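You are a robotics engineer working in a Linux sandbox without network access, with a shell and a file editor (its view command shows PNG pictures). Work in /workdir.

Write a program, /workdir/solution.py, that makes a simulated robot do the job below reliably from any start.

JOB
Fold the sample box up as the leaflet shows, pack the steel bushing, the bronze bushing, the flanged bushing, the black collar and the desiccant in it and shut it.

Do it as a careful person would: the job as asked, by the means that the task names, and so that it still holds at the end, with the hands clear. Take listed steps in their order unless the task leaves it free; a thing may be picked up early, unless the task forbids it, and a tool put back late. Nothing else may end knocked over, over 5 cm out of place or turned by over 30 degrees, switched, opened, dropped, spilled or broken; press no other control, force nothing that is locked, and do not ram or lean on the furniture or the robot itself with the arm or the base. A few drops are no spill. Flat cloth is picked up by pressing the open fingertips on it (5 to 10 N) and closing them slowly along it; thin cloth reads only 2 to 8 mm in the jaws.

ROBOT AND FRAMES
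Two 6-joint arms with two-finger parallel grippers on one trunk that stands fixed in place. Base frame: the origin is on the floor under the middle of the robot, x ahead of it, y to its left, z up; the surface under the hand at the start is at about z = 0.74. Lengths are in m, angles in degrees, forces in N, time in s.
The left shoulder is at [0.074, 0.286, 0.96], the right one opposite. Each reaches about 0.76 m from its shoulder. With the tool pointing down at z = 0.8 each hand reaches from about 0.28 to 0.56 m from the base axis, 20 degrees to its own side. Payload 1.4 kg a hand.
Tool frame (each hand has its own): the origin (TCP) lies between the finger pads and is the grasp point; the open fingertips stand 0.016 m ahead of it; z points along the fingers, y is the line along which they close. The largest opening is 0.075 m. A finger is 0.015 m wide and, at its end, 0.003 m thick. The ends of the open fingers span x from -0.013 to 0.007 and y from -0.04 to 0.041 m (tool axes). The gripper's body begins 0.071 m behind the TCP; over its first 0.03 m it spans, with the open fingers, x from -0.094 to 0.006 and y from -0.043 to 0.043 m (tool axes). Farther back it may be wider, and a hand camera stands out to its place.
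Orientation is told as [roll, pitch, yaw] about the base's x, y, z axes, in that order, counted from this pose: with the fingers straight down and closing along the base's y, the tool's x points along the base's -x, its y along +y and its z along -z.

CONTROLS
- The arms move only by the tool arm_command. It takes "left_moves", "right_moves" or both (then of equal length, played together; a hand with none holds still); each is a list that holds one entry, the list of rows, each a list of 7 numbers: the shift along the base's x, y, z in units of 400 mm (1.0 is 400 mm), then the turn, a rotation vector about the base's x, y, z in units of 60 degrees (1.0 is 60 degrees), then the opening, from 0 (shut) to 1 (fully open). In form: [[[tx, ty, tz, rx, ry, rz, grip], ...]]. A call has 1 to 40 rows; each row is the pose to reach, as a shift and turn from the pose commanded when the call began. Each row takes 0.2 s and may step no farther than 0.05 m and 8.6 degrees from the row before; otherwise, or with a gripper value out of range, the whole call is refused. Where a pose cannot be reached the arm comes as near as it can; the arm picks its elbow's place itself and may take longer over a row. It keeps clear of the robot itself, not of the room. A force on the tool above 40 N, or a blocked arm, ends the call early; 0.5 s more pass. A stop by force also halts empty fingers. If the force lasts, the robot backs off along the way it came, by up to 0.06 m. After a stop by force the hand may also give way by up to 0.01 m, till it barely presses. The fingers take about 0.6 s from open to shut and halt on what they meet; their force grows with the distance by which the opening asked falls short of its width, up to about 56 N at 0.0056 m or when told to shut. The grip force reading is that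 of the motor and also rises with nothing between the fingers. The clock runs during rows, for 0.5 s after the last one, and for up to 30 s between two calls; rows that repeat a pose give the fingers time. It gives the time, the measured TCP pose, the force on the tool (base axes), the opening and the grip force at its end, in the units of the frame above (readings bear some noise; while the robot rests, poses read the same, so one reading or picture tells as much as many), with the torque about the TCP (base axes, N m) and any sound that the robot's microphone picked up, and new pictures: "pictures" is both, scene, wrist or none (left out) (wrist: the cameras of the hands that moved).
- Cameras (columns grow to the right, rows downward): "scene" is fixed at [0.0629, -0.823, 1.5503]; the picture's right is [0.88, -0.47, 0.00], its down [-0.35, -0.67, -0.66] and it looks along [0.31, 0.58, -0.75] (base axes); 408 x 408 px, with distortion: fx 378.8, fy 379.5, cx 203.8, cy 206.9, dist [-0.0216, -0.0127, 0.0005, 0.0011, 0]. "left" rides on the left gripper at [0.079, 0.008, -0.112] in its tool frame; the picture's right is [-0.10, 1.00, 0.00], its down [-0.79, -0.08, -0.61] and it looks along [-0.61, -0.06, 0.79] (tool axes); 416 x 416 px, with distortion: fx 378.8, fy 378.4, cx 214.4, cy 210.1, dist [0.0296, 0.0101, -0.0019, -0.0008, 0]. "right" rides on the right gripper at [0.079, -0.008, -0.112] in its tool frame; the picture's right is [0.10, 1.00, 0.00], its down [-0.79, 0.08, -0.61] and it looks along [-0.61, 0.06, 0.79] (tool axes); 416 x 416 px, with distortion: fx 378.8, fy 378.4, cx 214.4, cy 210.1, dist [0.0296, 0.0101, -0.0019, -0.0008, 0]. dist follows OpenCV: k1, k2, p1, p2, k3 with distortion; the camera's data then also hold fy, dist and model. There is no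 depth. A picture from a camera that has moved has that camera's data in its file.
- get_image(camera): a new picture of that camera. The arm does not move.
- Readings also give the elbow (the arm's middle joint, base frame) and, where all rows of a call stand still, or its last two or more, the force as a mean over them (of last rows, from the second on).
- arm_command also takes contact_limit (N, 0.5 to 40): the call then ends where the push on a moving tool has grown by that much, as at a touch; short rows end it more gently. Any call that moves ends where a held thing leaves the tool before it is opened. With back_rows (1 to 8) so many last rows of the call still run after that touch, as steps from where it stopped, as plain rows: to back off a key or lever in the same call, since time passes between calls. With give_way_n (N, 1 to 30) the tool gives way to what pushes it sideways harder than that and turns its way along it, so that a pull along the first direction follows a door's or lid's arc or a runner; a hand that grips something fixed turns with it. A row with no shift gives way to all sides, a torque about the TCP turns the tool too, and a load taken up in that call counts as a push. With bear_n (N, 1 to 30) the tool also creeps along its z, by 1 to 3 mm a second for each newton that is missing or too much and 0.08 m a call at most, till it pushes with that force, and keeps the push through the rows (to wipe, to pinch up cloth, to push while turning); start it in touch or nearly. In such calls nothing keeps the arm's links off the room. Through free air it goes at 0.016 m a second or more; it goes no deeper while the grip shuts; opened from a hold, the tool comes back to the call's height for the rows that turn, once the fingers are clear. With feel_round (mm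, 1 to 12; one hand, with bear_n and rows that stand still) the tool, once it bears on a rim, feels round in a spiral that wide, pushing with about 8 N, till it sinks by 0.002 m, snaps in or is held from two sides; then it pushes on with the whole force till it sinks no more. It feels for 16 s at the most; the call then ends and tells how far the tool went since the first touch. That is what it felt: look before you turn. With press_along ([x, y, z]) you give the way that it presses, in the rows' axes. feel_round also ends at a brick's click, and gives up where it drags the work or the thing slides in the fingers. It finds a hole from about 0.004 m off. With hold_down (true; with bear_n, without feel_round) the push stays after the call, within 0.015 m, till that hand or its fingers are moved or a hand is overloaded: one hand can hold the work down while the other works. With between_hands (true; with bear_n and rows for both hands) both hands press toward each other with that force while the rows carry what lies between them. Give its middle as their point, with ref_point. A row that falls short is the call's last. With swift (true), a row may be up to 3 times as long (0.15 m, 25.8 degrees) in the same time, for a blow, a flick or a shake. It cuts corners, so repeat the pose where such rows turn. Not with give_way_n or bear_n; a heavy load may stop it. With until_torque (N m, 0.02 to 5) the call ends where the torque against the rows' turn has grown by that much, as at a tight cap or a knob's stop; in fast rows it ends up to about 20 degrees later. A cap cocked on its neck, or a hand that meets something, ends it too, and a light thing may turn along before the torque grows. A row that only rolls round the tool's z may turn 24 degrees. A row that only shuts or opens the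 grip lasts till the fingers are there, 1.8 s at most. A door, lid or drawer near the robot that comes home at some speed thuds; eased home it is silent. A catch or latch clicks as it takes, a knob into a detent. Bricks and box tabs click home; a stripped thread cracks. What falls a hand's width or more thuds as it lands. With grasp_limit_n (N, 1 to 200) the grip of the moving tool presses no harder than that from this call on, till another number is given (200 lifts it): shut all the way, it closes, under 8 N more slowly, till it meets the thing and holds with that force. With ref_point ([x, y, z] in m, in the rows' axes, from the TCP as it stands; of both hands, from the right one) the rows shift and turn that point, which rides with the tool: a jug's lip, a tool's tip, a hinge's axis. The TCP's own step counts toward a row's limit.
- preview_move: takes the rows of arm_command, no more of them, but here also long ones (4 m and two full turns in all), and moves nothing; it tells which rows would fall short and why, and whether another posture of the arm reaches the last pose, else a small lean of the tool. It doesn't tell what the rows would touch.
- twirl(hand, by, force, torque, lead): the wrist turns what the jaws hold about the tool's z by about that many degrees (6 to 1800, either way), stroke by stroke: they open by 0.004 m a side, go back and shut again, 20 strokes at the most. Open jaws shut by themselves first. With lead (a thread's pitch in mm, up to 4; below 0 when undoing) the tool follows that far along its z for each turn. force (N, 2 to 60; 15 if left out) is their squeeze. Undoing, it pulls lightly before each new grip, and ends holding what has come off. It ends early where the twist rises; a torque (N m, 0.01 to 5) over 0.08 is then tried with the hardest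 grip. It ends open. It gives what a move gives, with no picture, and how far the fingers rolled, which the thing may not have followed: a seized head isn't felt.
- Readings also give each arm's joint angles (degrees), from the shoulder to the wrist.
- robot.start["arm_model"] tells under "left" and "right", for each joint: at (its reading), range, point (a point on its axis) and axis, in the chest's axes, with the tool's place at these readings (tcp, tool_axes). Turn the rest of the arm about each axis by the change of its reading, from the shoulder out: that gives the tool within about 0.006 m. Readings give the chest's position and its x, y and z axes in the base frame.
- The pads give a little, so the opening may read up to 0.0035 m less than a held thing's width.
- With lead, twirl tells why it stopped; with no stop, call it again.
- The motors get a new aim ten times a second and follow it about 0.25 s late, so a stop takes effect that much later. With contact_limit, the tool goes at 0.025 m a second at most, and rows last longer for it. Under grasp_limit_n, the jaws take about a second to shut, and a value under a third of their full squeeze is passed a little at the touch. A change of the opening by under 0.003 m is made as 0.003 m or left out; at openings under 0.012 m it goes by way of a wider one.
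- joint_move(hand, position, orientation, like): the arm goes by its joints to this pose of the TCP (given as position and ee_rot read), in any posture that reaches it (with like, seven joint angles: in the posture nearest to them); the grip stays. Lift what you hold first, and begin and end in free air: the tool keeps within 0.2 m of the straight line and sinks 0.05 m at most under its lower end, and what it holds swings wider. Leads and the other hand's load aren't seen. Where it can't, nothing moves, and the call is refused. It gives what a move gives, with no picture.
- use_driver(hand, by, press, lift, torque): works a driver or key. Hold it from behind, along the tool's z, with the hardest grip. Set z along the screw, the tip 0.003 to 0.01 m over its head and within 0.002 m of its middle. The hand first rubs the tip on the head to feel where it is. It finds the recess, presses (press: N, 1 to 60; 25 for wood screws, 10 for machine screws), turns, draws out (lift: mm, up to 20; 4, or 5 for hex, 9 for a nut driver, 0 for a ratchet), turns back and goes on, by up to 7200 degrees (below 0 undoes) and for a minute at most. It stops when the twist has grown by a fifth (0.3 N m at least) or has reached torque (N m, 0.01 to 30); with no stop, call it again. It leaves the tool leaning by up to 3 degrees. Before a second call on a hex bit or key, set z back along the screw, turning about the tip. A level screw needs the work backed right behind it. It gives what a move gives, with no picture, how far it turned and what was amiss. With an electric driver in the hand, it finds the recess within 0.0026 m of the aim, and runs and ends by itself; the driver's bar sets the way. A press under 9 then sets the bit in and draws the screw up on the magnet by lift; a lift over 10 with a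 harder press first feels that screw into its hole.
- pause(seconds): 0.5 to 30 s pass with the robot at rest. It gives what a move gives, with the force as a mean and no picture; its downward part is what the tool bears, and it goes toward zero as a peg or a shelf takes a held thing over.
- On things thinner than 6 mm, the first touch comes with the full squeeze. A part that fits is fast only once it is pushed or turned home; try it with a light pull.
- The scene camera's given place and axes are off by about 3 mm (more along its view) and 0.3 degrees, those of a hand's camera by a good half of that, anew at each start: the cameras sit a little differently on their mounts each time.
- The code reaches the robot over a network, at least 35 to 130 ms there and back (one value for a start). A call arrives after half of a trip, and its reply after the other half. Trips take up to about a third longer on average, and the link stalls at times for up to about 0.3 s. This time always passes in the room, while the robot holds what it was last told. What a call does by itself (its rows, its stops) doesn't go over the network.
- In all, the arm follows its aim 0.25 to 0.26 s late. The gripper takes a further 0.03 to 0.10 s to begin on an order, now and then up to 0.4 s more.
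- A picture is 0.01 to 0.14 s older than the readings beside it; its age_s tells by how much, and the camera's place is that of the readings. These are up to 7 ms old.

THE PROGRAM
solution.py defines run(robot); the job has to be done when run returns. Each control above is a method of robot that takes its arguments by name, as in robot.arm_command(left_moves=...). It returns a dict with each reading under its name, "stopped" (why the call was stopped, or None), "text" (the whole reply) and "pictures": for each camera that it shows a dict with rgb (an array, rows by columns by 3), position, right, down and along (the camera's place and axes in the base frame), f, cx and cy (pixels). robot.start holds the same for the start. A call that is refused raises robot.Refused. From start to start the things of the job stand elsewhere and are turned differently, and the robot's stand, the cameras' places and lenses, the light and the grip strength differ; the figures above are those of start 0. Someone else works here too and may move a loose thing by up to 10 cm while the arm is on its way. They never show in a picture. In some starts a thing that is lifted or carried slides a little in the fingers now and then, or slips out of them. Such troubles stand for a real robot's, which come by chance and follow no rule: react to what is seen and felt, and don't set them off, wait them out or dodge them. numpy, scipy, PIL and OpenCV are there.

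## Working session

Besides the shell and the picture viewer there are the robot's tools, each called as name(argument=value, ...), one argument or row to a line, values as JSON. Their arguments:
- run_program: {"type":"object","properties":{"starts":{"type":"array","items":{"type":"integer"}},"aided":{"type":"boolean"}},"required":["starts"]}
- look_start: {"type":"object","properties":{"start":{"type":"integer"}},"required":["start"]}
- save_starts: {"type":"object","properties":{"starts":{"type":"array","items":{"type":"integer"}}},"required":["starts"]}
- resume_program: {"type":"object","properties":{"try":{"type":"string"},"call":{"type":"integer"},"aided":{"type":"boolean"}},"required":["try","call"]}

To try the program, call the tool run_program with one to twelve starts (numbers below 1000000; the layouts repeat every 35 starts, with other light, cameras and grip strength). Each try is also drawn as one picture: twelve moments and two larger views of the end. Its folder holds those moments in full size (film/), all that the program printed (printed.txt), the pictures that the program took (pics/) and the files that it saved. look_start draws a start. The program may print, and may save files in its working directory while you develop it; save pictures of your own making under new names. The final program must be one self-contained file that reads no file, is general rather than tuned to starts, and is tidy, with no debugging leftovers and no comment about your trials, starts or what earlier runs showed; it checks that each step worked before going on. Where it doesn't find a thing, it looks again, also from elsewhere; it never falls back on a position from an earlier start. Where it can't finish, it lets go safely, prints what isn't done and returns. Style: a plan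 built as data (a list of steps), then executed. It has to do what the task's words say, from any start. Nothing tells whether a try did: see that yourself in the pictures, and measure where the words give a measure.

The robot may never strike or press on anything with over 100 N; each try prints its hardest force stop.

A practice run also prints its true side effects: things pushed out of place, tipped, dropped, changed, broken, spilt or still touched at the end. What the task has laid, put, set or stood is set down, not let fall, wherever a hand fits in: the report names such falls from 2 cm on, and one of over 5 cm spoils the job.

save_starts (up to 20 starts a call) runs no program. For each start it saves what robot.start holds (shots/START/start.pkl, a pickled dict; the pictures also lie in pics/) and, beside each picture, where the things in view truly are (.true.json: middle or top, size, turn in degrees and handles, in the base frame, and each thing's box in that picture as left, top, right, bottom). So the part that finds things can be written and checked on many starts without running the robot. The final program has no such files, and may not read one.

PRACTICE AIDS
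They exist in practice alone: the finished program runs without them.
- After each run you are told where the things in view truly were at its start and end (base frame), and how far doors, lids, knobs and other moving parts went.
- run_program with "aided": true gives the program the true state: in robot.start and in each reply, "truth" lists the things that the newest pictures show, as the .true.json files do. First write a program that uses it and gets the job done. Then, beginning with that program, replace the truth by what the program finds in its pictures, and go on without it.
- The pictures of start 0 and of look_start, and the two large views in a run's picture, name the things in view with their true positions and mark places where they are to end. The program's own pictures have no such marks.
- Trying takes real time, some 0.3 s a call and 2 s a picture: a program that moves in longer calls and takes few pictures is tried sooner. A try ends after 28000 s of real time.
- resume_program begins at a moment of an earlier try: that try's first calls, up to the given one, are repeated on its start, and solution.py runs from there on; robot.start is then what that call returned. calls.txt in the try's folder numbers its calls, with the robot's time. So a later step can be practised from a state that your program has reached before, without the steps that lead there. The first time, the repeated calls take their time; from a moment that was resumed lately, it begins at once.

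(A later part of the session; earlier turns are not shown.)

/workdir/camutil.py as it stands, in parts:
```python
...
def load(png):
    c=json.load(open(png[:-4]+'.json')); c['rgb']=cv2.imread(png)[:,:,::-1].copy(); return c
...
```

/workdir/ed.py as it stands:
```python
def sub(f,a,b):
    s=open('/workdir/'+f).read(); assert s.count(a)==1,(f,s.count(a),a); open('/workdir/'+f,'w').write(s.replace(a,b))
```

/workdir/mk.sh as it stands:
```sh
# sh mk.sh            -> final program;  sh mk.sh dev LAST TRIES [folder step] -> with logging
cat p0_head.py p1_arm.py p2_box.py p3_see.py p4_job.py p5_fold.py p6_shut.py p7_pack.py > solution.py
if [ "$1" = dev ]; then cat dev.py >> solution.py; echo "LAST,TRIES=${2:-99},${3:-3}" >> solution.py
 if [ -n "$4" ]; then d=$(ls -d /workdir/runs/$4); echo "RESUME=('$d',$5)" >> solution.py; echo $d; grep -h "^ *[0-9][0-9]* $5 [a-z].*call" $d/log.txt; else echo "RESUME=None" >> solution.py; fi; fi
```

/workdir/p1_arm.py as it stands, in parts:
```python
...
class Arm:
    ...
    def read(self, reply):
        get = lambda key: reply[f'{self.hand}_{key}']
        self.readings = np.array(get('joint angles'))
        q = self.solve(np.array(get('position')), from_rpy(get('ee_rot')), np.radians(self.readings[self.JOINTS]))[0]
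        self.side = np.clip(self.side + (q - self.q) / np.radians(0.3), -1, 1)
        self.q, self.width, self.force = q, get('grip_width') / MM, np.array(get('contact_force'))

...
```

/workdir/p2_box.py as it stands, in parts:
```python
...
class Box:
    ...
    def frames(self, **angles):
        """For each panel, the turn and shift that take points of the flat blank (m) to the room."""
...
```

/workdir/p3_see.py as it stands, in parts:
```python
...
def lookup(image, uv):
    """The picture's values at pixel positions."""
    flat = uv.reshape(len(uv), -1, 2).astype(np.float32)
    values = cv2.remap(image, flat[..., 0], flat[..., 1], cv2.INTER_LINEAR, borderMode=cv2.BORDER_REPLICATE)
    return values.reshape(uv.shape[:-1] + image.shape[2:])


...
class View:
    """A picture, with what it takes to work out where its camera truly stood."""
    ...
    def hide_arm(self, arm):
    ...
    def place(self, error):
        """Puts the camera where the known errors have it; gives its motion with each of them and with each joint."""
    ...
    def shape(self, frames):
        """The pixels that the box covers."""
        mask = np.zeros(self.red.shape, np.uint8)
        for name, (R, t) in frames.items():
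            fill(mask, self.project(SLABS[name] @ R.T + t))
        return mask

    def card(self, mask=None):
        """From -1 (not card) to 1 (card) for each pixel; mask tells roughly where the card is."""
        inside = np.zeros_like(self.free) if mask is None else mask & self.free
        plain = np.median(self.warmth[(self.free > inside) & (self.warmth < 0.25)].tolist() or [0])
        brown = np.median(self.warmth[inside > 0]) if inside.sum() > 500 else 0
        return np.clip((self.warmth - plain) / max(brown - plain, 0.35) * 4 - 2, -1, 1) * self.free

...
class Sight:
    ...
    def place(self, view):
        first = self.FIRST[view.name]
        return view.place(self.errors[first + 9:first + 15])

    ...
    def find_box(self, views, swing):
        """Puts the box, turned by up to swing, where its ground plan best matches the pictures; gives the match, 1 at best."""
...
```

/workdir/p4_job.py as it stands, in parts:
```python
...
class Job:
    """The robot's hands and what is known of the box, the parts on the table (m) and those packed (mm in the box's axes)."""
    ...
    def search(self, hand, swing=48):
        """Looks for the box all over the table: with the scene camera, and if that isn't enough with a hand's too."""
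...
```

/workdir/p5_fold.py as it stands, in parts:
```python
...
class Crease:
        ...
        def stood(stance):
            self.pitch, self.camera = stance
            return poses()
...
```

```bash
cd /workdir; ls runs/126_start136/pics/*.png | xargs -n1 basename | tr '\n' ' '; python - <<'E'
from PIL import Image
import glob,os
fs=sorted(glob.glob('/workdir/runs/126_start136/pics/*.png'),key=lambda f:int(os.path.basename(f).split('_')[0]))[:8]
im=Image.new('RGB',(1200,600))
for k,f in enumerate(fs): im.paste(Image.open(f).resize((300,300)),(300*(k%4),300*(k//4)))
im.save('/workdir/m1.png')
E
grep -n "^def \|^class \|    def " p3_see.py; sed -n '/^def find_blank/,/^def calibrate/p' p4_job.py
```

```text
000_left.png 000_right.png 000_scene.png 009_scene.png 011_right.png 014_right.png 016_right.png 019_right.png 021_right.png 024_right.png 027_scene.png 029_right.png 032_right.png 034_right.png 037_right.png 039_right.png 042_right.png 045_scene.png 047_right.png 050_right.png 052_right.png 055_right.png 057_right.png 060_right.png 10:def lookup(image, uv):
17:def fill(image, uv, value=1):
21:class View:
24:    def __init__(self, name, picture, arms):
47:    def hide_surroundings(self):
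52:    def hide_arm(self, arm):
61:    def hide_hand(self):
70:    def on_hand(self, points):
73:    def place(self, error):
85:    def project(self, points):
94:    def shows(self, uv):
98:    def wrench(self, points, normals):
104:    def shape(self, frames):
111:    def card(self, mask=None):
118:    def outline(self, frames, reach=3):
141:    def edges(self, frames, reach):
160:    def steps_along(self, xs):
170:    def field(self, floor):
176:    def clarity(self, spots):
183:    def rings(self, names, centre, span, floor):
214:def edge_points(spacing=4):
230:class Sight:
236:    def __init__(self, arms, box):
243:    def get(self):
247:    def set(self, x):
254:    def place(self, view):
258:    def loosen(self, shift, spin):
264:    def settle(self, name, angle, spread):
270:    def box_twists(self, frames):
282:    def jacobian(self, view, twists, panels, points, normals):
290:    def best_views(self, views, count):
304:    def fit(self, views, reaches=(36, 24, 14, 8, 5, 3, 3)):
333:    def misfit(self, views, **angles):
342:    def weigh(self, views):
350:    def update(self, views, ranges=None):
370:    def find_fingertips(self, views):
391:    def find_box(self, views, swing):
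```

View /workdir/m1.png

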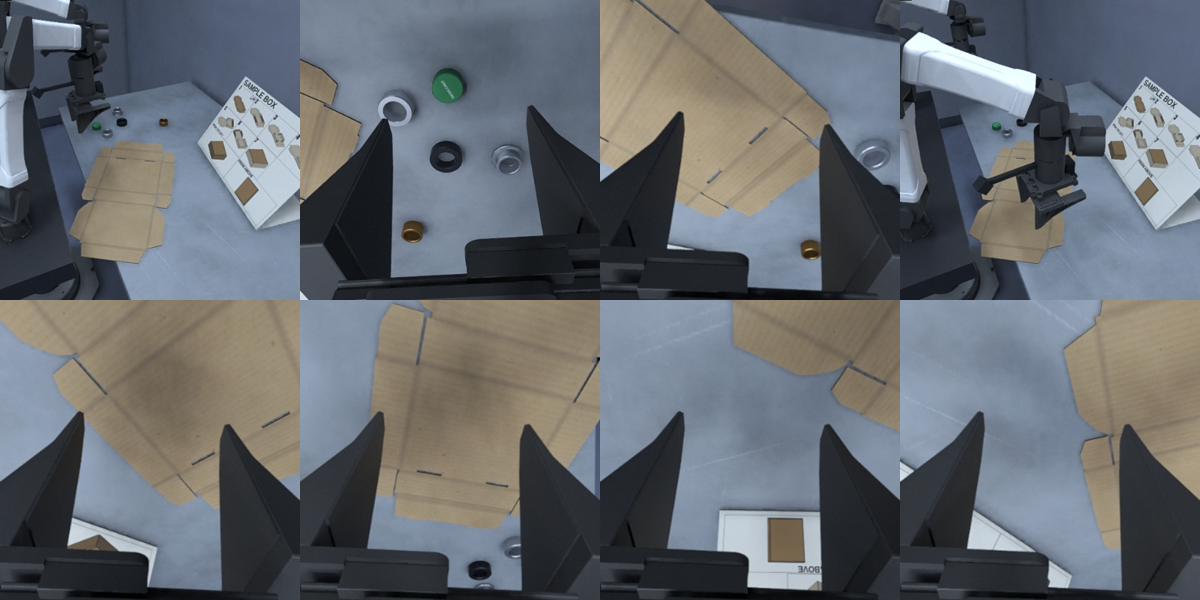

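```bash
cd /workdir; sed -n '21,60p;104,158p;333,409p' p3_see.py; sed -n '/^def find_blank/,/^$/p' p*.py
```

```text
class View:
    """A picture, with what it takes to work out where its camera truly stood."""

    def __init__(self, name, picture, arms):
        self.name, self.arm, self.jitter = name, arms.get(name), np.zeros(6)
        self.rgb = picture['rgb'].astype(np.float32)
        self.K = np.array([[picture['f'], 0, picture['cx']], [0, picture.get('fy', picture['f']), picture['cy']], [0, 0, 1]])
        self.lens = np.array(picture.get('dist', np.zeros(5)), float)
        self.p = np.array(picture['position'], float)
        self.R = Rot.from_matrix(np.array([picture['right'], picture['down'], picture['along']], float).T).as_matrix()
        smooth = cv2.GaussianBlur(self.rgb, (0, 0), 0.7)
        self.red = smooth[..., 0] - smooth[..., 2]
        self.warmth = self.red / (smooth.mean(2) + 15)
        self.free = np.ones(self.red.shape, np.uint8)
        self.tcp, self.tool = self.p, self.R
        if self.arm:
            self.q, self.side, self.width = self.arm.q.copy(), self.arm.side.copy(), self.arm.width
            self.tcp, self.tool = self.arm.chain(self.q)[:2]
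            self.hide_hand()
        self.mount = self.tool.T @ (self.p - self.tcp), self.tool.T @ self.R
        self.place(np.zeros(6))
        self.hide_surroundings()
        for arm in arms.values():
            if arm is not self.arm:
                self.hide_arm(arm)

    def hide_surroundings(self):
        rows, columns = np.indices(self.free.shape)
        rays = np.dstack([columns, rows, np.ones_like(rows)]) @ np.linalg.inv(self.K).T @ self.R.T
        self.free[self.p[1] + rays[..., 1] * (TABLE - self.p[2]) / np.minimum(rays[..., 2], -0.01) < TABLE_END] = 0

    def hide_arm(self, arm):
        tcp, R, joints, _ = arm.true_chain(arm.true_q())
        cube = 0.04 * (np.indices((2, 2, 2)).reshape(3, -1).T * 2 - 1)
        tips = MM * np.array([(x, s * (arm.width / 2 + 5), 3) for x in (-9, 9) for s in (-1, 1)])
        pieces = [np.vstack([joints[a] + cube, joints[b] + cube]) for a, b in ((0, 2), (2, 3), (3, 5))]
        for piece in pieces + [tcp + (np.vstack([HULL, tips]) + TIP) @ R.T]:
            if ((piece - self.p) @ self.R[:, 2]).min() > 0.02:
                fill(self.free, self.project(piece), 0)

    def shape(self, frames):
        """The pixels that the box covers."""
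        mask = np.zeros(self.red.shape, np.uint8)
        for name, (R, t) in frames.items():
            fill(mask, self.project(SLABS[name] @ R.T + t))
        return mask

    def card(self, mask=None):
        """From -1 (not card) to 1 (card) for each pixel; mask tells roughly where the card is."""
        inside = np.zeros_like(self.free) if mask is None else mask & self.free
        plain = np.median(self.warmth[(self.free > inside) & (self.warmth < 0.25)].tolist() or [0])
        brown = np.median(self.warmth[inside > 0]) if inside.sum() > 500 else 0
        return np.clip((self.warmth - plain) / max(brown - plain, 0.35) * 4 - 2, -1, 1) * self.free

    def outline(self, frames, reach=3):
        """The points of the box's edges that show against the background: panel, point, and normal in the picture.
        Where another edge runs close behind one, as on a wall seen edge-on, neither is given."""
        names, faces, along = EDGES
        R, t = (np.array([frames[name][k] for name in PANELS])[names] for k in (0, 1))
        faces, along = np.einsum('nij,nkj->nki', R, faces) + t[:, None], np.einsum('nij,nj->ni', R, along)
        uv = self.project(faces)
        tangent = self.project(faces[:, 0] + along * MM) - uv[:, 0]
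        length = np.linalg.norm(tangent, axis=1, keepdims=True)
        normal = tangent[:, ::-1] * [1, -1] / (length + 1e-9)
        mask, middle = self.shape(frames), uv.mean(1)
        covered = lambda d: lookup(mask, middle + d * normal) > 0
        normal *= np.where(covered(4), -1, 1)[:, None]
        outer = np.argmax(np.einsum('nkj,nj->nk', uv, normal), 1)
        points = faces[np.arange(len(faces)), outer] * 0.6 + faces.mean(1) * 0.4
        use = (length[:, 0] > 0.25) & covered(-2) & ~covered(4) & ~covered(4 + reach / 3)
        use = np.flatnonzero(use & self.shows(middle + 3 * normal) & self.shows(middle - 3 * normal))
        across, beside = (d @ middle.T - np.sum(d * middle[use], 1, keepdims=True) for d in (normal[use], normal[use, ::-1] * [1, -1]))
        i, j = np.nonzero((np.abs(across) < min(3 + reach, 14)) & (np.abs(beside) < 6) & (np.abs(normal[use] @ normal.T) > 0.9))
        depth = np.linalg.norm(np.cross(points[j] - points[use[i]], along[use[i]]), axis=1)
        use = np.delete(use, i[depth > 0.025])
        return names[use], points[use], normal[use]

    def edges(self, frames, reach):
        """The outline's points whose edge is found within reach pixels, and how far off it lies."""
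        names, points, normal = self.outline(frames, reach)
        if not len(names):
            return names, points, normal, np.zeros(0)
        uv, step = self.project(points), max(0.5, reach / 12)
        s = np.arange(-reach - 3 * step, reach + 3.1 * step, step)
        line = uv[:, None] + normal[:, None] * s[:, None]
        values = lookup(self.red if reach < 6 else cv2.GaussianBlur(self.warmth, (0, 0), step), line)
        drop, s = values[:, 1:-3] - values[:, 3:-1], s[2:-2]
        drop *= self.shows(line[:, 4:]) & self.shows(line[:, :-4])
        k = np.clip(np.argmax(drop * np.exp(-0.5 * (s / reach) ** 2), 1), 1, len(s) - 2)
        a, b, c = (drop[np.arange(len(k)), k + d] for d in (-1, 0, 1))
        shift = s[k] + step * np.clip(0.5 * (a - c) / np.minimum(a - 2 * b + c, -1e-9), -1, 1)
        card = self.card(self.shape(frames))
        inner, beyond = (lookup(card, uv + normal * (shift + d)[:, None]) for d in (-2 - step, 2 + step))
        good = (b > 0) & (inner - beyond > 0.8)
        return names[good], points[good], normal[good], shift[good]
    def misfit(self, views, **angles):
        """The pixels in which the box's shape and the pictures disagree, as a share of those it covers."""
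        frames, wrong, covered = self.box.frames(**angles), 0, 1
        for view in views:
            shape = view.shape(frames)
            wrong += np.sum(np.maximum(view.evidence * (1 - 2. * shape), 0))
            covered += view.covered
        return wrong / covered

    def weigh(self, views):
        """Prepares the pictures for misfit, from where the box is taken to be."""
        frames = self.box.frames()
        for view in views:
            shape = view.shape(frames)
            view.evidence = view.card(shape) * cv2.dilate(shape, np.ones((101, 101), np.uint8))
            view.covered = np.sum(shape & view.free)

    def update(self, views, ranges=None):
        """Takes in new pictures. For the hinges in ranges, all angles in between are tried. Gives the misfit."""
        prior, cov = self.get(), self.fit(views)
        self.weigh(views)
        misfit = self.misfit(views)
        for name, (low, high) in (ranges or {}).items():
            key = name.replace(' ', '_')
            other = min(np.arange(low, high + 1, 3), key=lambda a: self.misfit(views, **{key: a}))
            if abs(other - self.box.angle[name]) > 5:
                before = self.get()
                prior[self.FOLDS + HINGES.index(name)] = np.radians(other)
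                self.set(prior)
                again = self.fit(views)
                if self.misfit(views) < misfit - 0.002:
                    cov, misfit = again, self.misfit(views)
                else:
                    self.set(before)
        self.cov = cov
        return misfit

    def find_fingertips(self, views):
        """The fingertips in the mean of a hand's pictures tell how its camera sits."""
        view, first = views[0], self.FIRST[views[0].name] + 9
        grey = np.mean([v.rgb.mean(2) for v in views], 0)
        for s in (-1, 1):
            camera = self.place(view)[9:15]
            points = view.on_hand([(3.5, s * view.width / 2, 0), (6, s * (view.width / 2 + 1), 0)])
            uv = view.project(points)
            u0, v0 = np.round(uv[1]).astype(int) - 18
            patch = grey[v0:v0 + 44, u0:u0 + 37]
            dark = patch < (np.percentile(patch, 5) + np.median(patch[:6])) / 2
            top = np.argmax(np.cumprod(dark[::-1].sum(1) > 1)[::-1])
            if 2 < top < 34:
                columns = np.flatnonzero(dark[top + 6])
                found = [u0 + (columns[0] - 0.5 if s > 0 else columns[-1] + 0.5), v0 + top - 0.5]
                H = np.zeros((2, len(self.cov)))
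                H[:, first:first + 6] = -view.wrench(points, np.eye(2)) @ camera.T
                gain = self.cov @ H.T @ np.linalg.inv(H @ self.cov @ H.T + np.eye(2))
                self.set(self.get() + gain @ (found - uv.diagonal()))
                self.cov -= gain @ H @ self.cov

    def find_box(self, views, swing):
        """Puts the box, turned by up to swing, where its ground plan best matches the pictures; gives the match, 1 at best."""
        cell, box, best = 0.006, self.box, (0,)
        grid = np.stack(np.meshgrid(np.arange(-0.2, 1.2, cell), np.arange(-1, 0.8, cell), indexing='ij'), -1)
        seen, slabs = np.zeros(grid.shape[:2], np.float32), [slab - box.origin for slab in box.corners()]
        for view in views:
            self.place(view)
            uv = view.project(np.dstack([grid, np.full(seen.shape, TABLE)]))
            seen += lookup(view.card().astype(np.float32), uv) * view.shows(uv)
        for spin in range(-swing, swing, 4):
            shape = np.zeros((121, 121), np.uint8)
            for slab in slabs:
                fill(shape, (slab @ turn(Z, spin).T)[:, 1::-1] / cell + 60)
            pattern = 2. * shape - cv2.dilate(shape, np.ones((9, 9), np.uint8))
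            score = cv2.filter2D(np.clip(seen, -1, 1), -1, pattern, borderType=cv2.BORDER_CONSTANT) / np.abs(pattern).sum()
            best = max(best, (score.max(), spin, *grid.reshape(-1, 2)[score.argmax()]))
        if best[0] > 0.2:
            box.yaw, box.origin = box.yaw + best[1], np.array([*best[2:], TABLE])
        return best[0]
def find_blank(job):
    job.park(job.left)
    job.park(job.right)
    job.search(job.right, 180)
```

```bash
cd /workdir; cat > t63.py <<'E'
import pickle,numpy as np,cv2,sys
from PIL import Image
exec(''.join(open(f).read() for f in 'p0_head.py p1_arm.py p2_box.py p3_see.py p4_job.py'.split()))
class Rb: pass
r=Rb(); r.start=pickle.load(open('runs/126_start136/start.pkl','rb')); job=Job(r)
v=job.first_views['scene']; job.sight.place(v)
print('match',job.sight.find_box([v],180),job.box.origin,job.box.yaw)
print('plain',np.median(v.warmth[(v.free>0)&(v.warmth<0.25)]), 'card',v.warmth[250:270,160:190].mean(),'table',v.warmth[280:320,260:290].mean(),v.warmth[200:230,250:270].mean(),'wall',v.warmth[40:80,250:290].mean())
c=v.card(); im=np.hstack([v.rgb,np.dstack([(c+1)*127]*3),np.dstack([np.clip((v.warmth+0.5)*220,0,255)]*3)]); Image.fromarray(im.astype(np.uint8)).save('m1.png')
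E
python t63.py; ls shots | wc -l; ls runs/*/start.pkl | wc -l
```

```text
match 0.9533785676467691 [ 0.412 -0.112  0.74 ] -32.0
plain -0.24158509 card 0.2041564 table -0.23400943 -0.24956167 wall -0.30493003
35
119
```

View /workdir/m1.png

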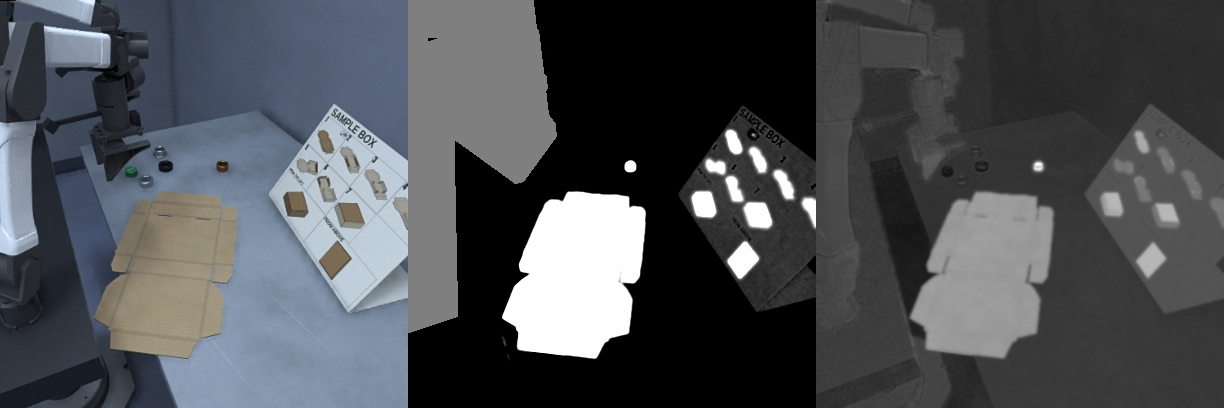

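```bash
cd /workdir; cat > t64.py <<'E'
import pickle,numpy as np,cv2,sys,glob,re
from PIL import Image
exec(''.join(open(f).read() for f in 'p0_head.py p1_arm.py p2_box.py p3_see.py p4_job.py'.split()))
class Rb: pass
def warm(f):
    s=cv2.GaussianBlur(np.array(Image.open(f).convert('RGB')).astype(np.float32),(0,0),0.7); return ((s[...,0]-s[...,2])/(s.mean(2)+15))[:150]
for f in ('011','014','016'):
    w=warm(f'runs/126_start136/pics/{f}_right.png'); print(f,'median below 0.25: %.2f'%np.median(w[w<0.25]),np.percentile(w,[5,50,95]).round(2))
files={}
for f in glob.glob('shots/*/start.pkl')+sorted(glob.glob('runs/*/start.pkl')):
    files.setdefault(int(re.search(r'(\d+)/start.pkl',f)[1]),f)
rows=[]
for n,f in sorted(files.items()):
    r=Rb(); r.start=pickle.load(open(f,'rb')); job=Job(r); v=job.first_views['scene']
    m=job.sight.find_box([v],180); row=[n,m]
    for c in ('scene','left','right'):
        v=job.first_views[c]; job.sight.place(v); s=v.shape(job.box.frames())
        i=(cv2.erode(s,np.ones((21,21),np.uint8))&v.free)>0; o=(cv2.dilate(s,np.ones((41,41),np.uint8))<v.free)
        w=v.warmth[v.free>0]; lim=np.percentile(w,5)+0.3
        row+=[np.median(v.warmth[o]),np.median(v.warmth[i]) if i.sum()>300 else np.nan,np.median(w[w<lim]),o.sum()/len(w)]
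    rows.append(row)
A=np.array(rows); np.save('t64.npy',A); np.set_printoptions(precision=2,suppress=True,linewidth=200); print(len(A),'match',np.sort(A[:,1])[:6])
for k,c in enumerate(('scene','left','right')):
    t,b,p,o=A[:,2+4*k:6+4*k].T
    print(c,'table',np.nanpercentile(t,[0,10,50,90,100]),'card',np.nanpercentile(b,[0,10,50,90,100]),'gap',np.nanpercentile(b-t,[0,10,50,100]),'est-table',np.nanpercentile(p-t,[0,50,100]),'share',o.min().round(2), 'lowest card',A[np.argsort(b)[:4],0])
E
python t64.py
```

```text
011 median below 0.25: 0.23 [-0.21  0.23  0.25]
014 median below 0.25: 0.23 [-0.21  0.23  0.25]
016 median below 0.25: -0.20 [-0.22 -0.2   0.25]
72 match [0.44 0.56 0.61 0.72 0.73 0.76]
scene table [-0.25 -0.14 -0.07  0.03  0.09] card [0.2  0.32 0.39 0.48 0.55] gap [0.43 0.44 0.46 0.49] est-table [-0.    0.    0.01] share 0.65 lowest card [136.  69.  33. 134.]
left table [-0.24 -0.18 -0.07  0.01  0.03] card [-0.08  0.32  0.39  0.46  0.49] gap [0.07 0.43 0.45 0.46] est-table [-0.  0.  0.] share 0.72 lowest card [ 32. 136. 134.  12.]
right table [-0.24 -0.14 -0.05  0.01  0.08] card [0.23 0.31 0.4  0.46 0.5 ] gap [0.34 0.43 0.45 0.51] est-table [-0.1   0.    0.05] share 0.11 lowest card [136.  12. 134.  32.]
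```

```bash
cd /workdir; python -c "
import numpy as np
A=np.load('t64.npy'); print(np.percentile(A[:,6]-A[:,2],[0,5,50,95,100]).round(2),np.percentile(A[:,10]-A[:,2],[0,5,50,95,100]).round(2))"; grep -n "warmth\|\.red\b" p*.py | grep -v "^pre" | cut -c1-210; sed -n '160,212p' p3_see.py; grep -n "View(" p?_*.py dev.py dry.py | cut -c1-170
```

```text
[-0.19 -0.12 -0.03  0.08  0.16] [-0.12 -0.11 -0.01  0.11  0.19]
p3_see.py:32:        self.red = smooth[..., 0] - smooth[..., 2]
p3_see.py:33:        self.warmth = self.red / (smooth.mean(2) + 15)
p3_see.py:34:        self.free = np.ones(self.red.shape, np.uint8)
p3_see.py:95:        inside = (uv > 2).all(-1) & (uv < np.array(self.red.shape[::-1]) - 3).all(-1)
p3_see.py:106:        mask = np.zeros(self.red.shape, np.uint8)
p3_see.py:114:        plain = np.median(self.warmth[(self.free > inside) & (self.warmth < 0.25)].tolist() or [0])
p3_see.py:115:        brown = np.median(self.warmth[inside > 0]) if inside.sum() > 500 else 0
p3_see.py:116:        return np.clip((self.warmth - plain) / max(brown - plain, 0.35) * 4 - 2, -1, 1) * self.free
p3_see.py:149:        values = lookup(self.red if reach < 6 else cv2.GaussianBlur(self.warmth, (0, 0), step), line)
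p3_see.py:165:        bare = cv2.erode(np.uint8(self.shows(uv) & (lookup(self.warmth, uv) < 0.25)), np.ones((5, 7), np.uint8)) > 0
p3_see.py:197:        plain = top[shown & (lookup(self.warmth, uv) < 0.25)]
    def steps_along(self, xs):
        """For each x, how sharply the colour changes all along that line on the table's plane; nan where it is not seen."""
        grid = np.stack(np.meshgrid(xs, np.arange(-0.6, 0.4, 0.005), [TABLE], indexing='ij'), -1)[:, :, 0]
        uv = self.project(grid)
        plane = cv2.blur(lookup(np.log(self.rgb + 10), uv), (7, 2))
        bare = cv2.erode(np.uint8(self.shows(uv) & (lookup(self.warmth, uv) < 0.25)), np.ones((5, 7), np.uint8)) > 0
        change = np.linalg.norm(np.roll(plane, 2, 0) - np.roll(plane, -2, 0), axis=2)
        change[:2] = change[-2:] = 0
        return np.array([np.percentile(row[seen], 35) if seen.sum() > 12 else np.nan for row, seen in zip(change, bare)])

    def field(self, floor):
        """The middle and half the width of the patch of a level plane in which a hand's picture is searched for parts."""
        ray = self.tool @ SIGHTLINE
        reach = (floor - self.p[2]) / ray[2]
        return self.p + ray * reach, 0.6 * reach

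    def clarity(self, spots):
        """From 0 to 1, how well a part at each of these spots on the table would show."""
        centre, span = self.field(TABLE)
        slant = angle_of(self.p[2] - TABLE, np.linalg.norm((spots - self.p)[:, :2], axis=1))
        shown = self.shows(self.project(spots[:, None] + AROUND)).all(1) & (np.abs(spots - centre) < span).all(1)
        return np.interp(slant, [46, 64], [1, 0]) * shown

    def rings(self, names, centre, span, floor):
        """Where the named parts may stand within span of centre, by its circular edges and its colour: (score, name, xy)."""
        cell = 1.25
        steps = np.arange(-span - 0.03, span + 0.03, cell * MM)
        grid = np.stack(np.meshgrid(steps, steps, indexing='ij'), -1) + centre[:2]
        k = np.arange(-22, 23) * cell
        spoke = k[:, None] + 1j * k + 1e-9
        smooth, slopes, found = cv2.GaussianBlur(self.rgb, (0, 0), 0.7), {}, []
        for height in (4, 17, 20):
            uv = self.project(np.dstack([grid, np.full(grid.shape[:2], floor + height * MM)]))
            top, shown = lookup(smooth, uv), self.shows(uv)
            along, across = np.gradient(top, axis=(0, 1))
            slope = np.mean((along + 1j * across) ** 2, 2)
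            slopes[height] = shown * slope / (np.abs(slope) + 6)
        plain = top[shown & (lookup(self.warmth, uv) < 0.25)]
        r, g, b = np.moveaxis(top / (np.median(plain, 0) + 1 if len(plain) > 8000 else 130), -1, 0)
        neutral = (r < 1.4 * b) & (g < 1.3 * r)
        colours = dict(orange=(r > 2.2 * b) & (r > 0.4), green=g > 1.5 * r, black=neutral & (g < 0.6), grey=neutral & (g > 0.47))
        for name in names:
            part, score = PARTS[name], 0
            for radius, height, weight in part.rims:
                ring = np.exp(-0.5 * ((np.abs(spoke) - radius) / 0.7) ** 2)
                ring = weight * ring / ring.sum() * (spoke / np.abs(spoke)) ** 2
                score += cv2.filter2D(slopes[height].real, -1, ring.real) + cv2.filter2D(slopes[height].imag, -1, ring.imag)
            face = np.abs(np.abs(spoke) - part.rims[0][0] + 2.5) < 1.5
            score *= np.minimum(1, 1.4 * cv2.filter2D(colours[part.colour] * 1., -1, face / face.sum()))
            peaks = (score > 0.3) & (score == cv2.dilate(score, np.ones((21, 21))))
            found += [(score[i, j], name, grid[i, j]) for i, j in np.argwhere(peaks)]
        return found

p4_job.py:31:        self.first_views = {name: View(name, picture, self.arms) for name, picture in robot.start['pictures'].items()}
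p4_job.py:41:        return View(name, self.robot.get_image(camera=name)['pictures'][name], self.arms)
dev.py:40:    pic=job.robot.get_image(camera=name)['pictures'][name]; v=View(name,pic,job.arms)
```

```bash
cd /workdir; python - <<'E'
from ed import sub
sub('p3_see.py','''    """A picture, with what it takes to work out where its camera truly stood."""

    def __init__(self, name, picture, arms):''','''    """A picture, with what it takes to work out where its camera truly stood; neutral is the warmth of grey in that camera."""

    def __init__(self, name, picture, arms, neutral=None):''')
sub('p3_see.py','''                self.hide_arm(arm)

''','''                self.hide_arm(arm)
        shown = self.warmth[self.free > 0]
        self.neutral = neutral or min(np.median(shown[shown < np.percentile(shown, 5) + TINT]), -0.05)

''')
sub('p3_see.py','(self.warmth < 0.25)].tolist() or [0])','(self.warmth < self.neutral + TINT)].tolist() or [self.neutral])')
sub('p3_see.py','(lookup(self.warmth, uv) < 0.25)), np.ones','(lookup(self.warmth, uv) < self.neutral + TINT)), np.ones')
sub('p3_see.py','(lookup(self.warmth, uv) < 0.25)]','(lookup(self.warmth, uv) < self.neutral + TINT)]')
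sub('p4_job.py',"['pictures'][name], self.arms)","['pictures'][name], self.arms, self.first_views[name].neutral)")
sub('dev.py',"v=View(name,pic,job.arms)","v=View(name,pic,job.arms,job.first_views[name].neutral)")
E
sed -n 1,9p p3_see.py | cut -c1-160; for d in runs/126_start*; do grep -H "passed its limit\|TROUBLE\|REJECT\|blocked" $d/log.txt | sed 's/runs.126_start//;s/.log.txt//;s/the force on the tool passed its limit at 40 N.*/40N/' | cut -c1-130; done; grep -h -A0 "press_home.*\(bear\|:[0-9]* \)" runs/126_start*/trace.txt | awk '{print $4,$5,$6,$7,$8}' | grep -v "arrive" | awk '{print $NF}' | head -0; grep -B3 -A6 "TROUBLE" runs/126_start132/log.txt | cut -c1-170
```

```text
# ---------------------------------------------------------------- seeing

FINGER = [(0, -6, 2.5), (22, -22, 6), (56, -47, 20), (82, -94, 25)]    # mm: height over the tip, back edge, thickness
AROUND = np.array([(0.028 * cos(a), 0.028 * sin(a), z) for a in range(0, 360, 60) for z in (0.003, 0.022)])    # round any part
TABLE_END = -0.8                                       # right of this y other furniture may stand, in the colour of card
SIGHTLINE = np.array([-sin(24), 0, cos(24)])           # through the part of a hand's picture that its fingers leave clear


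132: 493   cut ['fold_up', 'bend', 'persist'] stopped in row 8 (right hand): 40N
132:2389   cut ['attempt', 'f', 'raise_back'] stopped in row 1 (left hand): 40N
132:2390   TROUBLE stopped in row 1 (left hand): 40N
135: 503   cut ['fold_up', 'prise', 'persist'] stopped in row 5 (right hand): 40N
135:1079   cut ['fold_up', 'straddle', 'persist'] stopped in row 4 (right hand): 40N
136:  33   TROUBLE the box is not to be seen
136:  62   TROUBLE the box is not to be seen
136:  91   TROUBLE the box is not to be seen
140: 401   cut ['fold_up', 'prise', 'persist'] stopped in row 3 (right hand): 40N
140: 456   cut ['fold_up', 'bend', 'persist'] stopped in row 9 (right hand): 40N
140: 535   cut ['fold_up', 'bend', 'persist'] stopped in row 11 (right hand): 40N
2337   see#95 r2 mis0.01  d-2,-3,-0.1 at 382,-225,0 top=79~2/95 in=93~4/84 fs=90~1/90 fbe=82~2/79
2350   see#96 r1 mis0.01  d-2,-3,-0.2
2389   cut ['attempt', 'f', 'raise_back'] stopped in row 1 (left hand): the force on the tool passed its limit at 40 N (the readings are from after the stop); the command
2390   TROUBLE stopped in row 1 (left hand): the force on the tool passed its limit at 40 N (the readings are from after the stop); the commanded pose is now the measured
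2418   see#97 r3 mis0.01  d-3,-2,0.1 at 387,-219,0 top=87~5/90? in=93~5/89? bk=28~1/26 lid=14~2/16
2420 19 press the front wall home call 893 
2430   see#98 r1 mis0.01  d-2,-1,-0.3
2453   see#99 r2 mis0.02  d-3,-1,-0.2 at 387,-219,0 fr=89~1/89 top=89~3/95 in=90~3/84 bk=27~1/22
2454 20 pack the steel bushing call 909 
2461   part#100 r steel -1,0 moved 3
```

```bash
cd /workdir; grep -n "TINT" p?_*.py | cut -c1-170; grep -n "neutral" p?_*.py dev.py | cut -c1-150; grep "raise_back\|let_go" runs/126_start132/trace.txt | cut -c1-175 | tail -16
```

```text
p3_see.py:47:        self.neutral = neutral or min(np.median(shown[shown < np.percentile(shown, 5) + TINT]), -0.05)
p3_see.py:116:        plain = np.median(self.warmth[(self.free > inside) & (self.warmth < self.neutral + TINT)].tolist() or [self.neutral])
p3_see.py:167:        bare = cv2.erode(np.uint8(self.shows(uv) & (lookup(self.warmth, uv) < self.neutral + TINT)), np.ones((5, 7), np.uint8)) > 0
p3_see.py:199:        plain = top[shown & (lookup(self.warmth, uv) < self.neutral + TINT)]
p3_see.py:22:    """A picture, with what it takes to work out where its camera truly stood; neutral is the warmth of grey in that camera."""
p3_see.py:24:    def __init__(self, name, picture, arms, neutral=None):
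p3_see.py:47:        self.neutral = neutral or min(np.median(shown[shown < np.percentile(shown, 5) + TINT]), -0.05)
p3_see.py:116:        plain = np.median(self.warmth[(self.free > inside) & (self.warmth < self.neutral + TINT)].tolist() or [self.neutral])
p3_see.py:167:        bare = cv2.erode(np.uint8(self.shows(uv) & (lookup(self.warmth, uv) < self.neutral + TINT)), np.ones((5, 7), np.uint8)) > 0
p3_see.py:199:        plain = top[shown & (lookup(self.warmth, uv) < self.neutral + TINT)]
p3_see.py:201:        neutral = (r < 1.4 * b) & (g < 1.3 * r)
p3_see.py:202:        colours = dict(orange=(r > 2.2 * b) & (r > 0.4), green=g > 1.5 * r, black=neutral & (g < 0.6), grey=neutral & (g > 0.47))
p4_job.py:41:        return View(name, self.robot.get_image(camera=name)['pictures'][name], self.arms, self.first_views[name].neutral)
dev.py:40:    pic=job.robot.get_image(camera=name)['pictures'][name]; v=View(name,pic,job.arms,job.first_views[name].neutral)
862 2352 r raise_back:1532/arrive:995 [  92 -202   64] w44.2 g0 [ 2 -2 -1] |383 -226 0.3 0| fr=89 top=95 in=84 fl=78 ns=90 nfe=90 nbe=81 nw=87 fs=90 ffe=90 fbe=79 fw=86
868 2366 r raise_back:1534 [  85 -173   24] w44.2 g1 [ 0 -2  5] |383 -226 0.8 0| fr=89 top=95 in=84 fl=78 ns=90 nfe=90 nbe=81 nw=87 fs=90 ffe=90 fbe=79 fw=87
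869 2367 r raise_back:1534 [  99 -177   26] w44.2 g0 [ 4 -3 -1] |383 -226 0.8 0| fr=89 top=95 in=84 fl=78 ns=90 nfe=90 nbe=81 nw=87 fs=90 ffe=90 fbe=79 fw=86
872 2375 r raise_back:1542 [ 98 -70 105] w2.3 g48 [ 1 -8  3] |394 -219 3.3 5| fr=89 top=90 in=89 lid=28 fl=78 ns=89 nfe=90 nbe=87 nw=87 fs=90 ffe=90 fbe=87 fw=106
874 2388 r raise_back:1544 [  92 -137   87] w2.6 g50 [ 6 -2  0] |390 -222 1.0 5| fr=89 top=90 in=89 lid=19 fl=78 ns=89 nfe=90 nbe=83 nw=87 fs=90 ffe=90 fbe=82 fw=104
875 2389 r raise_back:1545/jaws:328 [  94 -132   84] w29.7 g0 [1 0 0] |390 -223 -0.0 0| fr=89 top=90 in=89 lid=17 fl=78 ns=89 nfe=90 nbe=82 nw=87 fs=90 ffe=90 fbe=82 fw=86
877 2392 r let_go:1058 [  95 -134   85] w45.5 g0 [ 4  1 -1] |390 -223 -0.0 0| fr=89 top=90 in=89 lid=17 fl=78 ns=89 nfe=90 nbe=82 nw=87 fs=90 ffe=90 fbe=82 fw=86
878 2393 r let_go:1059 [  83 -126  145] w45.5 g0 [-2 -1 -1] |390 -223 -0.0 0| fr=89 top=90 in=89 lid=17 fl=78 ns=89 nfe=90 nbe=82 nw=87 fs=90 ffe=90 fbe=82 fw=86
879 2394 l let_go:1058 [-37   6  34] w15.8 g0 [ 2 -3  7] |390 -223 -0.0 0| fr=89 top=90 in=89 lid=17 fl=78 ns=89 nfe=90 nbe=82 nw=87 fs=90 ffe=90 fbe=82 fw=86
880 2395 l let_go:1059 [-56  32  76] w15.8 g0 [ 3 -5  0] |388 -220 -0.3 0| fr=89 top=90 in=89 lid=16 fl=78 ns=89 nfe=90 nbe=82 nw=87 fs=90 ffe=90 fbe=82 fw=86
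```

```bash
cd /workdir; python - <<'E'
from ed import sub
sub('p3_see.py','''SIGHTLINE = ''','''TINT = 0.3                                             # what is warmer than grey by this much is no background
SIGHTLINE = ''')
E
grep -n "^TINT" p3_see.py; python t63.py
```

```text
7:TINT = 0.3                                             # what is warmer than grey by this much is no background
match 0.9535868278725866 [ 0.412 -0.112  0.74 ] -32.0
plain -0.24158509 card 0.2041564 table -0.23400943 -0.24956167 wall -0.30493003
```

save_starts(
  starts=[300,301,302,303,304,305,306,307,308,309,310,311,312,313,314,315,316,317,318,319],
)

```text
shots/300: start.pkl, pics/000_scene.true.json, pics/000_right.true.json, pics/000_left.true.json
shots/301: start.pkl, pics/000_scene.true.json, pics/000_right.true.json, pics/000_left.true.json
shots/302: start.pkl, pics/000_scene.true.json, pics/000_right.true.json, pics/000_left.true.json
shots/303: start.pkl, pics/000_scene.true.json, pics/000_right.true.json, pics/000_left.true.json
shots/304: start.pkl, pics/000_scene.true.json, pics/000_right.true.json, pics/000_left.true.json
shots/305: start.pkl, pics/000_scene.true.json, pics/000_right.true.json, pics/000_left.true.json
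shots/306: start.pkl, pics/000_scene.true.json, pics/000_right.true.json, pics/000_left.true.json
shots/307: start.pkl, pics/000_scene.true.json, pics/000_right.true.json, pics/000_left.true.json
shots/308: start.pkl, pics/000_scene.true.json, pics/000_right.true.json, pics/000_left.true.json
shots/309: start.pkl, pics/000_scene.true.json, pics/000_right.true.json, pics/000_left.true.json
shots/310: start.pkl, pics/000_scene.true.json, pics/000_right.true.json, pics/000_left.true.json
shots/311: start.pkl, pics/000_scene.true.json, pics/000_right.true.json, pics/000_left.true.json
shots/312: start.pkl, pics/000_scene.true.json, pics/000_right.true.json, pics/000_left.true.json
shots/313: start.pkl, pics/000_scene.true.json, pics/000_right.true.json, pics/000_left.true.json
shots/314: start.pkl, pics/000_scene.true.json, pics/000_right.true.json, pics/000_left.true.json
shots/315: start.pkl, pics/000_scene.true.json, pics/000_right.true.json, pics/000_left.true.json
shots/316: start.pkl, pics/000_scene.true.json, pics/000_right.true.json, pics/000_left.true.json
shots/317: start.pkl, pics/000_scene.true.json, pics/000_right.true.json, pics/000_left.true.json
shots/318: start.pkl, pics/000_scene.true.json, pics/000_right.true.json, pics/000_left.true.json
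shots/319: start.pkl, pics/000_scene.true.json, pics/000_right.true.json, pics/000_left.true.json
```

save_starts(
  starts=[320,321,322,323,324,325,326,327,328,329,330,331,332,333,334,335,336,337,338,339],
)

```text
shots/320: start.pkl, pics/000_scene.true.json, pics/000_right.true.json, pics/000_left.true.json
shots/321: start.pkl, pics/000_scene.true.json, pics/000_right.true.json, pics/000_left.true.json
shots/322: start.pkl, pics/000_scene.true.json, pics/000_right.true.json, pics/000_left.true.json
shots/323: start.pkl, pics/000_scene.true.json, pics/000_right.true.json, pics/000_left.true.json
shots/324: start.pkl, pics/000_scene.true.json, pics/000_right.true.json, pics/000_left.true.json
shots/325: start.pkl, pics/000_scene.true.json, pics/000_right.true.json, pics/000_left.true.json
shots/326: start.pkl, pics/000_scene.true.json, pics/000_right.true.json, pics/000_left.true.json
shots/327: start.pkl, pics/000_scene.true.json, pics/000_right.true.json, pics/000_left.true.json
shots/328: start.pkl, pics/000_scene.true.json, pics/000_right.true.json, pics/000_left.true.json
shots/329: start.pkl, pics/000_scene.true.json, pics/000_right.true.json, pics/000_left.true.json
shots/330: start.pkl, pics/000_scene.true.json, pics/000_right.true.json, pics/000_left.true.json
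shots/331: start.pkl, pics/000_scene.true.json, pics/000_right.true.json, pics/000_left.true.json
shots/332: start.pkl, pics/000_scene.true.json, pics/000_right.true.json, pics/000_left.true.json
shots/333: start.pkl, pics/000_scene.true.json, pics/000_right.true.json, pics/000_left.true.json
shots/334: start.pkl, pics/000_scene.true.json, pics/000_right.true.json, pics/000_left.true.json
shots/335: start.pkl, pics/000_scene.true.json, pics/000_right.true.json, pics/000_left.true.json
shots/336: start.pkl, pics/000_scene.true.json, pics/000_right.true.json, pics/000_left.true.json
shots/337: start.pkl, pics/000_scene.true.json, pics/000_right.true.json, pics/000_left.true.json
shots/338: start.pkl, pics/000_scene.true.json, pics/000_right.true.json, pics/000_left.true.json
shots/339: start.pkl, pics/000_scene.true.json, pics/000_right.true.json, pics/000_left.true.json
```

save_starts(
  starts=[340,341,342,343,344,345,346,347,348,349,350,351,352,353,354,355,356,357,358,359],
)

```text
shots/340: start.pkl, pics/000_scene.true.json, pics/000_right.true.json, pics/000_left.true.json
shots/341: start.pkl, pics/000_scene.true.json, pics/000_right.true.json, pics/000_left.true.json
shots/342: start.pkl, pics/000_scene.true.json, pics/000_right.true.json, pics/000_left.true.json
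shots/343: start.pkl, pics/000_scene.true.json, pics/000_right.true.json, pics/000_left.true.json
shots/344: start.pkl, pics/000_scene.true.json, pics/000_right.true.json, pics/000_left.true.json
shots/345: start.pkl, pics/000_scene.true.json, pics/000_right.true.json, pics/000_left.true.json
shots/346: start.pkl, pics/000_scene.true.json, pics/000_right.true.json, pics/000_left.true.json
shots/347: start.pkl, pics/000_scene.true.json, pics/000_right.true.json, pics/000_left.true.json
shots/348: start.pkl, pics/000_scene.true.json, pics/000_right.true.json, pics/000_left.true.json
shots/349: start.pkl, pics/000_scene.true.json, pics/000_right.true.json, pics/000_left.true.json
shots/350: start.pkl, pics/000_scene.true.json, pics/000_right.true.json, pics/000_left.true.json
shots/351: start.pkl, pics/000_scene.true.json, pics/000_right.true.json, pics/000_left.true.json
shots/352: start.pkl, pics/000_scene.true.json, pics/000_right.true.json, pics/000_left.true.json
shots/353: start.pkl, pics/000_scene.true.json, pics/000_right.true.json, pics/000_left.true.json
shots/354: start.pkl, pics/000_scene.true.json, pics/000_right.true.json, pics/000_left.true.json
shots/355: start.pkl, pics/000_scene.true.json, pics/000_right.true.json, pics/000_left.true.json
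shots/356: start.pkl, pics/000_scene.true.json, pics/000_right.true.json, pics/000_left.true.json
shots/357: start.pkl, pics/000_scene.true.json, pics/000_right.true.json, pics/000_left.true.json
shots/358: start.pkl, pics/000_scene.true.json, pics/000_right.true.json, pics/000_left.true.json
shots/359: start.pkl, pics/000_scene.true.json, pics/000_right.true.json, pics/000_left.true.json
```

save_starts(
  starts=[360,361,362,363,364,365,366,367,368,369,370,371,372,373,374,375,376,377,378,379],
)

```text
shots/360: start.pkl, pics/000_scene.true.json, pics/000_right.true.json, pics/000_left.true.json
shots/361: start.pkl, pics/000_scene.true.json, pics/000_right.true.json, pics/000_left.true.json
shots/362: start.pkl, pics/000_scene.true.json, pics/000_right.true.json, pics/000_left.true.json
shots/363: start.pkl, pics/000_scene.true.json, pics/000_right.true.json, pics/000_left.true.json
shots/364: start.pkl, pics/000_scene.true.json, pics/000_right.true.json, pics/000_left.true.json
shots/365: start.pkl, pics/000_scene.true.json, pics/000_right.true.json, pics/000_left.true.json
shots/366: start.pkl, pics/000_scene.true.json, pics/000_right.true.json, pics/000_left.true.json
shots/367: start.pkl, pics/000_scene.true.json, pics/000_right.true.json, pics/000_left.true.json
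shots/368: start.pkl, pics/000_scene.true.json, pics/000_right.true.json, pics/000_left.true.json
shots/369: start.pkl, pics/000_scene.true.json, pics/000_right.true.json, pics/000_left.true.json
shots/370: start.pkl, pics/000_scene.true.json, pics/000_right.true.json, pics/000_left.true.json
shots/371: start.pkl, pics/000_scene.true.json, pics/000_right.true.json, pics/000_left.true.json
shots/372: start.pkl, pics/000_scene.true.json, pics/000_right.true.json, pics/000_left.true.json
shots/373: start.pkl, pics/000_scene.true.json, pics/000_right.true.json, pics/000_left.true.json
shots/374: start.pkl, pics/000_scene.true.json, pics/000_right.true.json, pics/000_left.true.json
shots/375: start.pkl, pics/000_scene.true.json, pics/000_right.true.json, pics/000_left.true.json
shots/376: start.pkl, pics/000_scene.true.json, pics/000_right.true.json, pics/000_left.true.json
shots/377: start.pkl, pics/000_scene.true.json, pics/000_right.true.json, pics/000_left.true.json
shots/378: start.pkl, pics/000_scene.true.json, pics/000_right.true.json, pics/000_left.true.json
shots/379: start.pkl, pics/000_scene.true.json, pics/000_right.true.json, pics/000_left.true.json
```

```bash
cd /workdir; cat > t65.py <<'E'
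import pickle,numpy as np,cv2,sys,glob,re
exec(''.join(open(f).read() for f in 'p0_head.py p1_arm.py p2_box.py p3_see.py p4_job.py'.split()))
class Rb: pass
files={}
for f in glob.glob('shots/*/start.pkl')+sorted(glob.glob('runs/*/start.pkl')):
    files.setdefault(int(re.search(r'(\d+)/start.pkl',f)[1]),f)
rows=[];names=['n','match']
for n,f in sorted(files.items()):
    r=Rb(); r.start=pickle.load(open(f,'rb')); job=Job(r); v=job.first_views['scene']
    row=[n,job.sight.find_box([v],180)]
    for c in ('scene','left','right'):
        v=job.first_views[c]; job.sight.place(v); s=v.shape(job.box.frames())
        o=(cv2.dilate(s,np.ones((41,41),np.uint8))<v.free); g=v.rgb.mean(2); rgb=np.median(v.rgb[o],0)
        row+=[np.median(v.warmth[o]),np.median(g[o]),2*rgb[1]/(rgb[0]+rgb[2]),np.median(np.abs(g-cv2.blur(g,(3,3)))[o])]
        if not rows: names+=[c+' '+k for k in('warmth','bright','green','grain')]
    rows.append(row)
A=np.array(rows); np.save('t65.npy',A); old=A[:,0]<300
for k in range(1,len(names)):
    B=A[~old]; i=np.argsort(B[:,k])
    print('%-13s run before %.2f..%.2f |'%(names[k],A[old,k].min(),A[old,k].max()),*['%d:%.2f'%tuple(B[j,[0,k]]) for j in (i[0],i[1],i[-2],i[-1])])
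E
python t65.py
```

```text
match         run before 0.44..0.96 | 362:0.51 324:0.59 336:0.96 360:0.96
scene warmth  run before -0.25..0.09 | 343:-0.25 364:-0.19 360:0.03 346:0.03
scene bright  run before 79.67..153.00 | 349:76.00 307:78.33 329:145.00 308:150.67
scene green   run before 0.93..1.01 | 363:0.93 324:0.94 346:1.01 305:1.01
scene grain   run before 0.37..1.37 | 343:0.37 321:0.41 350:1.41 362:1.44
left warmth   run before -0.24..0.03 | 348:-0.45 308:-0.27 365:0.08 304:0.10
left bright   run before 71.67..174.67 | 338:66.00 332:79.33 354:160.33 322:162.00
left green    run before 0.90..1.02 | 377:0.93 335:0.93 370:1.02 360:1.03
left grain    run before 0.33..1.22 | 356:0.33 335:0.37 348:1.26 346:1.30
right warmth  run before -0.24..0.08 | 309:-0.25 359:-0.23 365:0.10 349:0.15
right bright  run before 54.33..195.00 | 364:73.67 310:86.00 374:169.67 308:173.00
right green   run before 0.94..1.02 | 322:0.94 357:0.94 351:1.02 318:1.02
right grain   run before 0.33..1.26 | 362:0.33 312:0.33 333:1.37 348:1.52
```

```bash
cd /workdir
python - <<'E'
from PIL import Image
im=Image.new('RGB',(1200,300))
for k,f in enumerate(('348/pics/000_left','348/pics/000_right','349/pics/000_right','338/pics/000_left')): im.paste(Image.open(f'/workdir/shots/{f}.png').resize((300,300)),(300*k,0))
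im.save('/workdir/m1.png')
E
sh mk.sh dev; python -m py_compile solution.py
```

```text
(no output)
```

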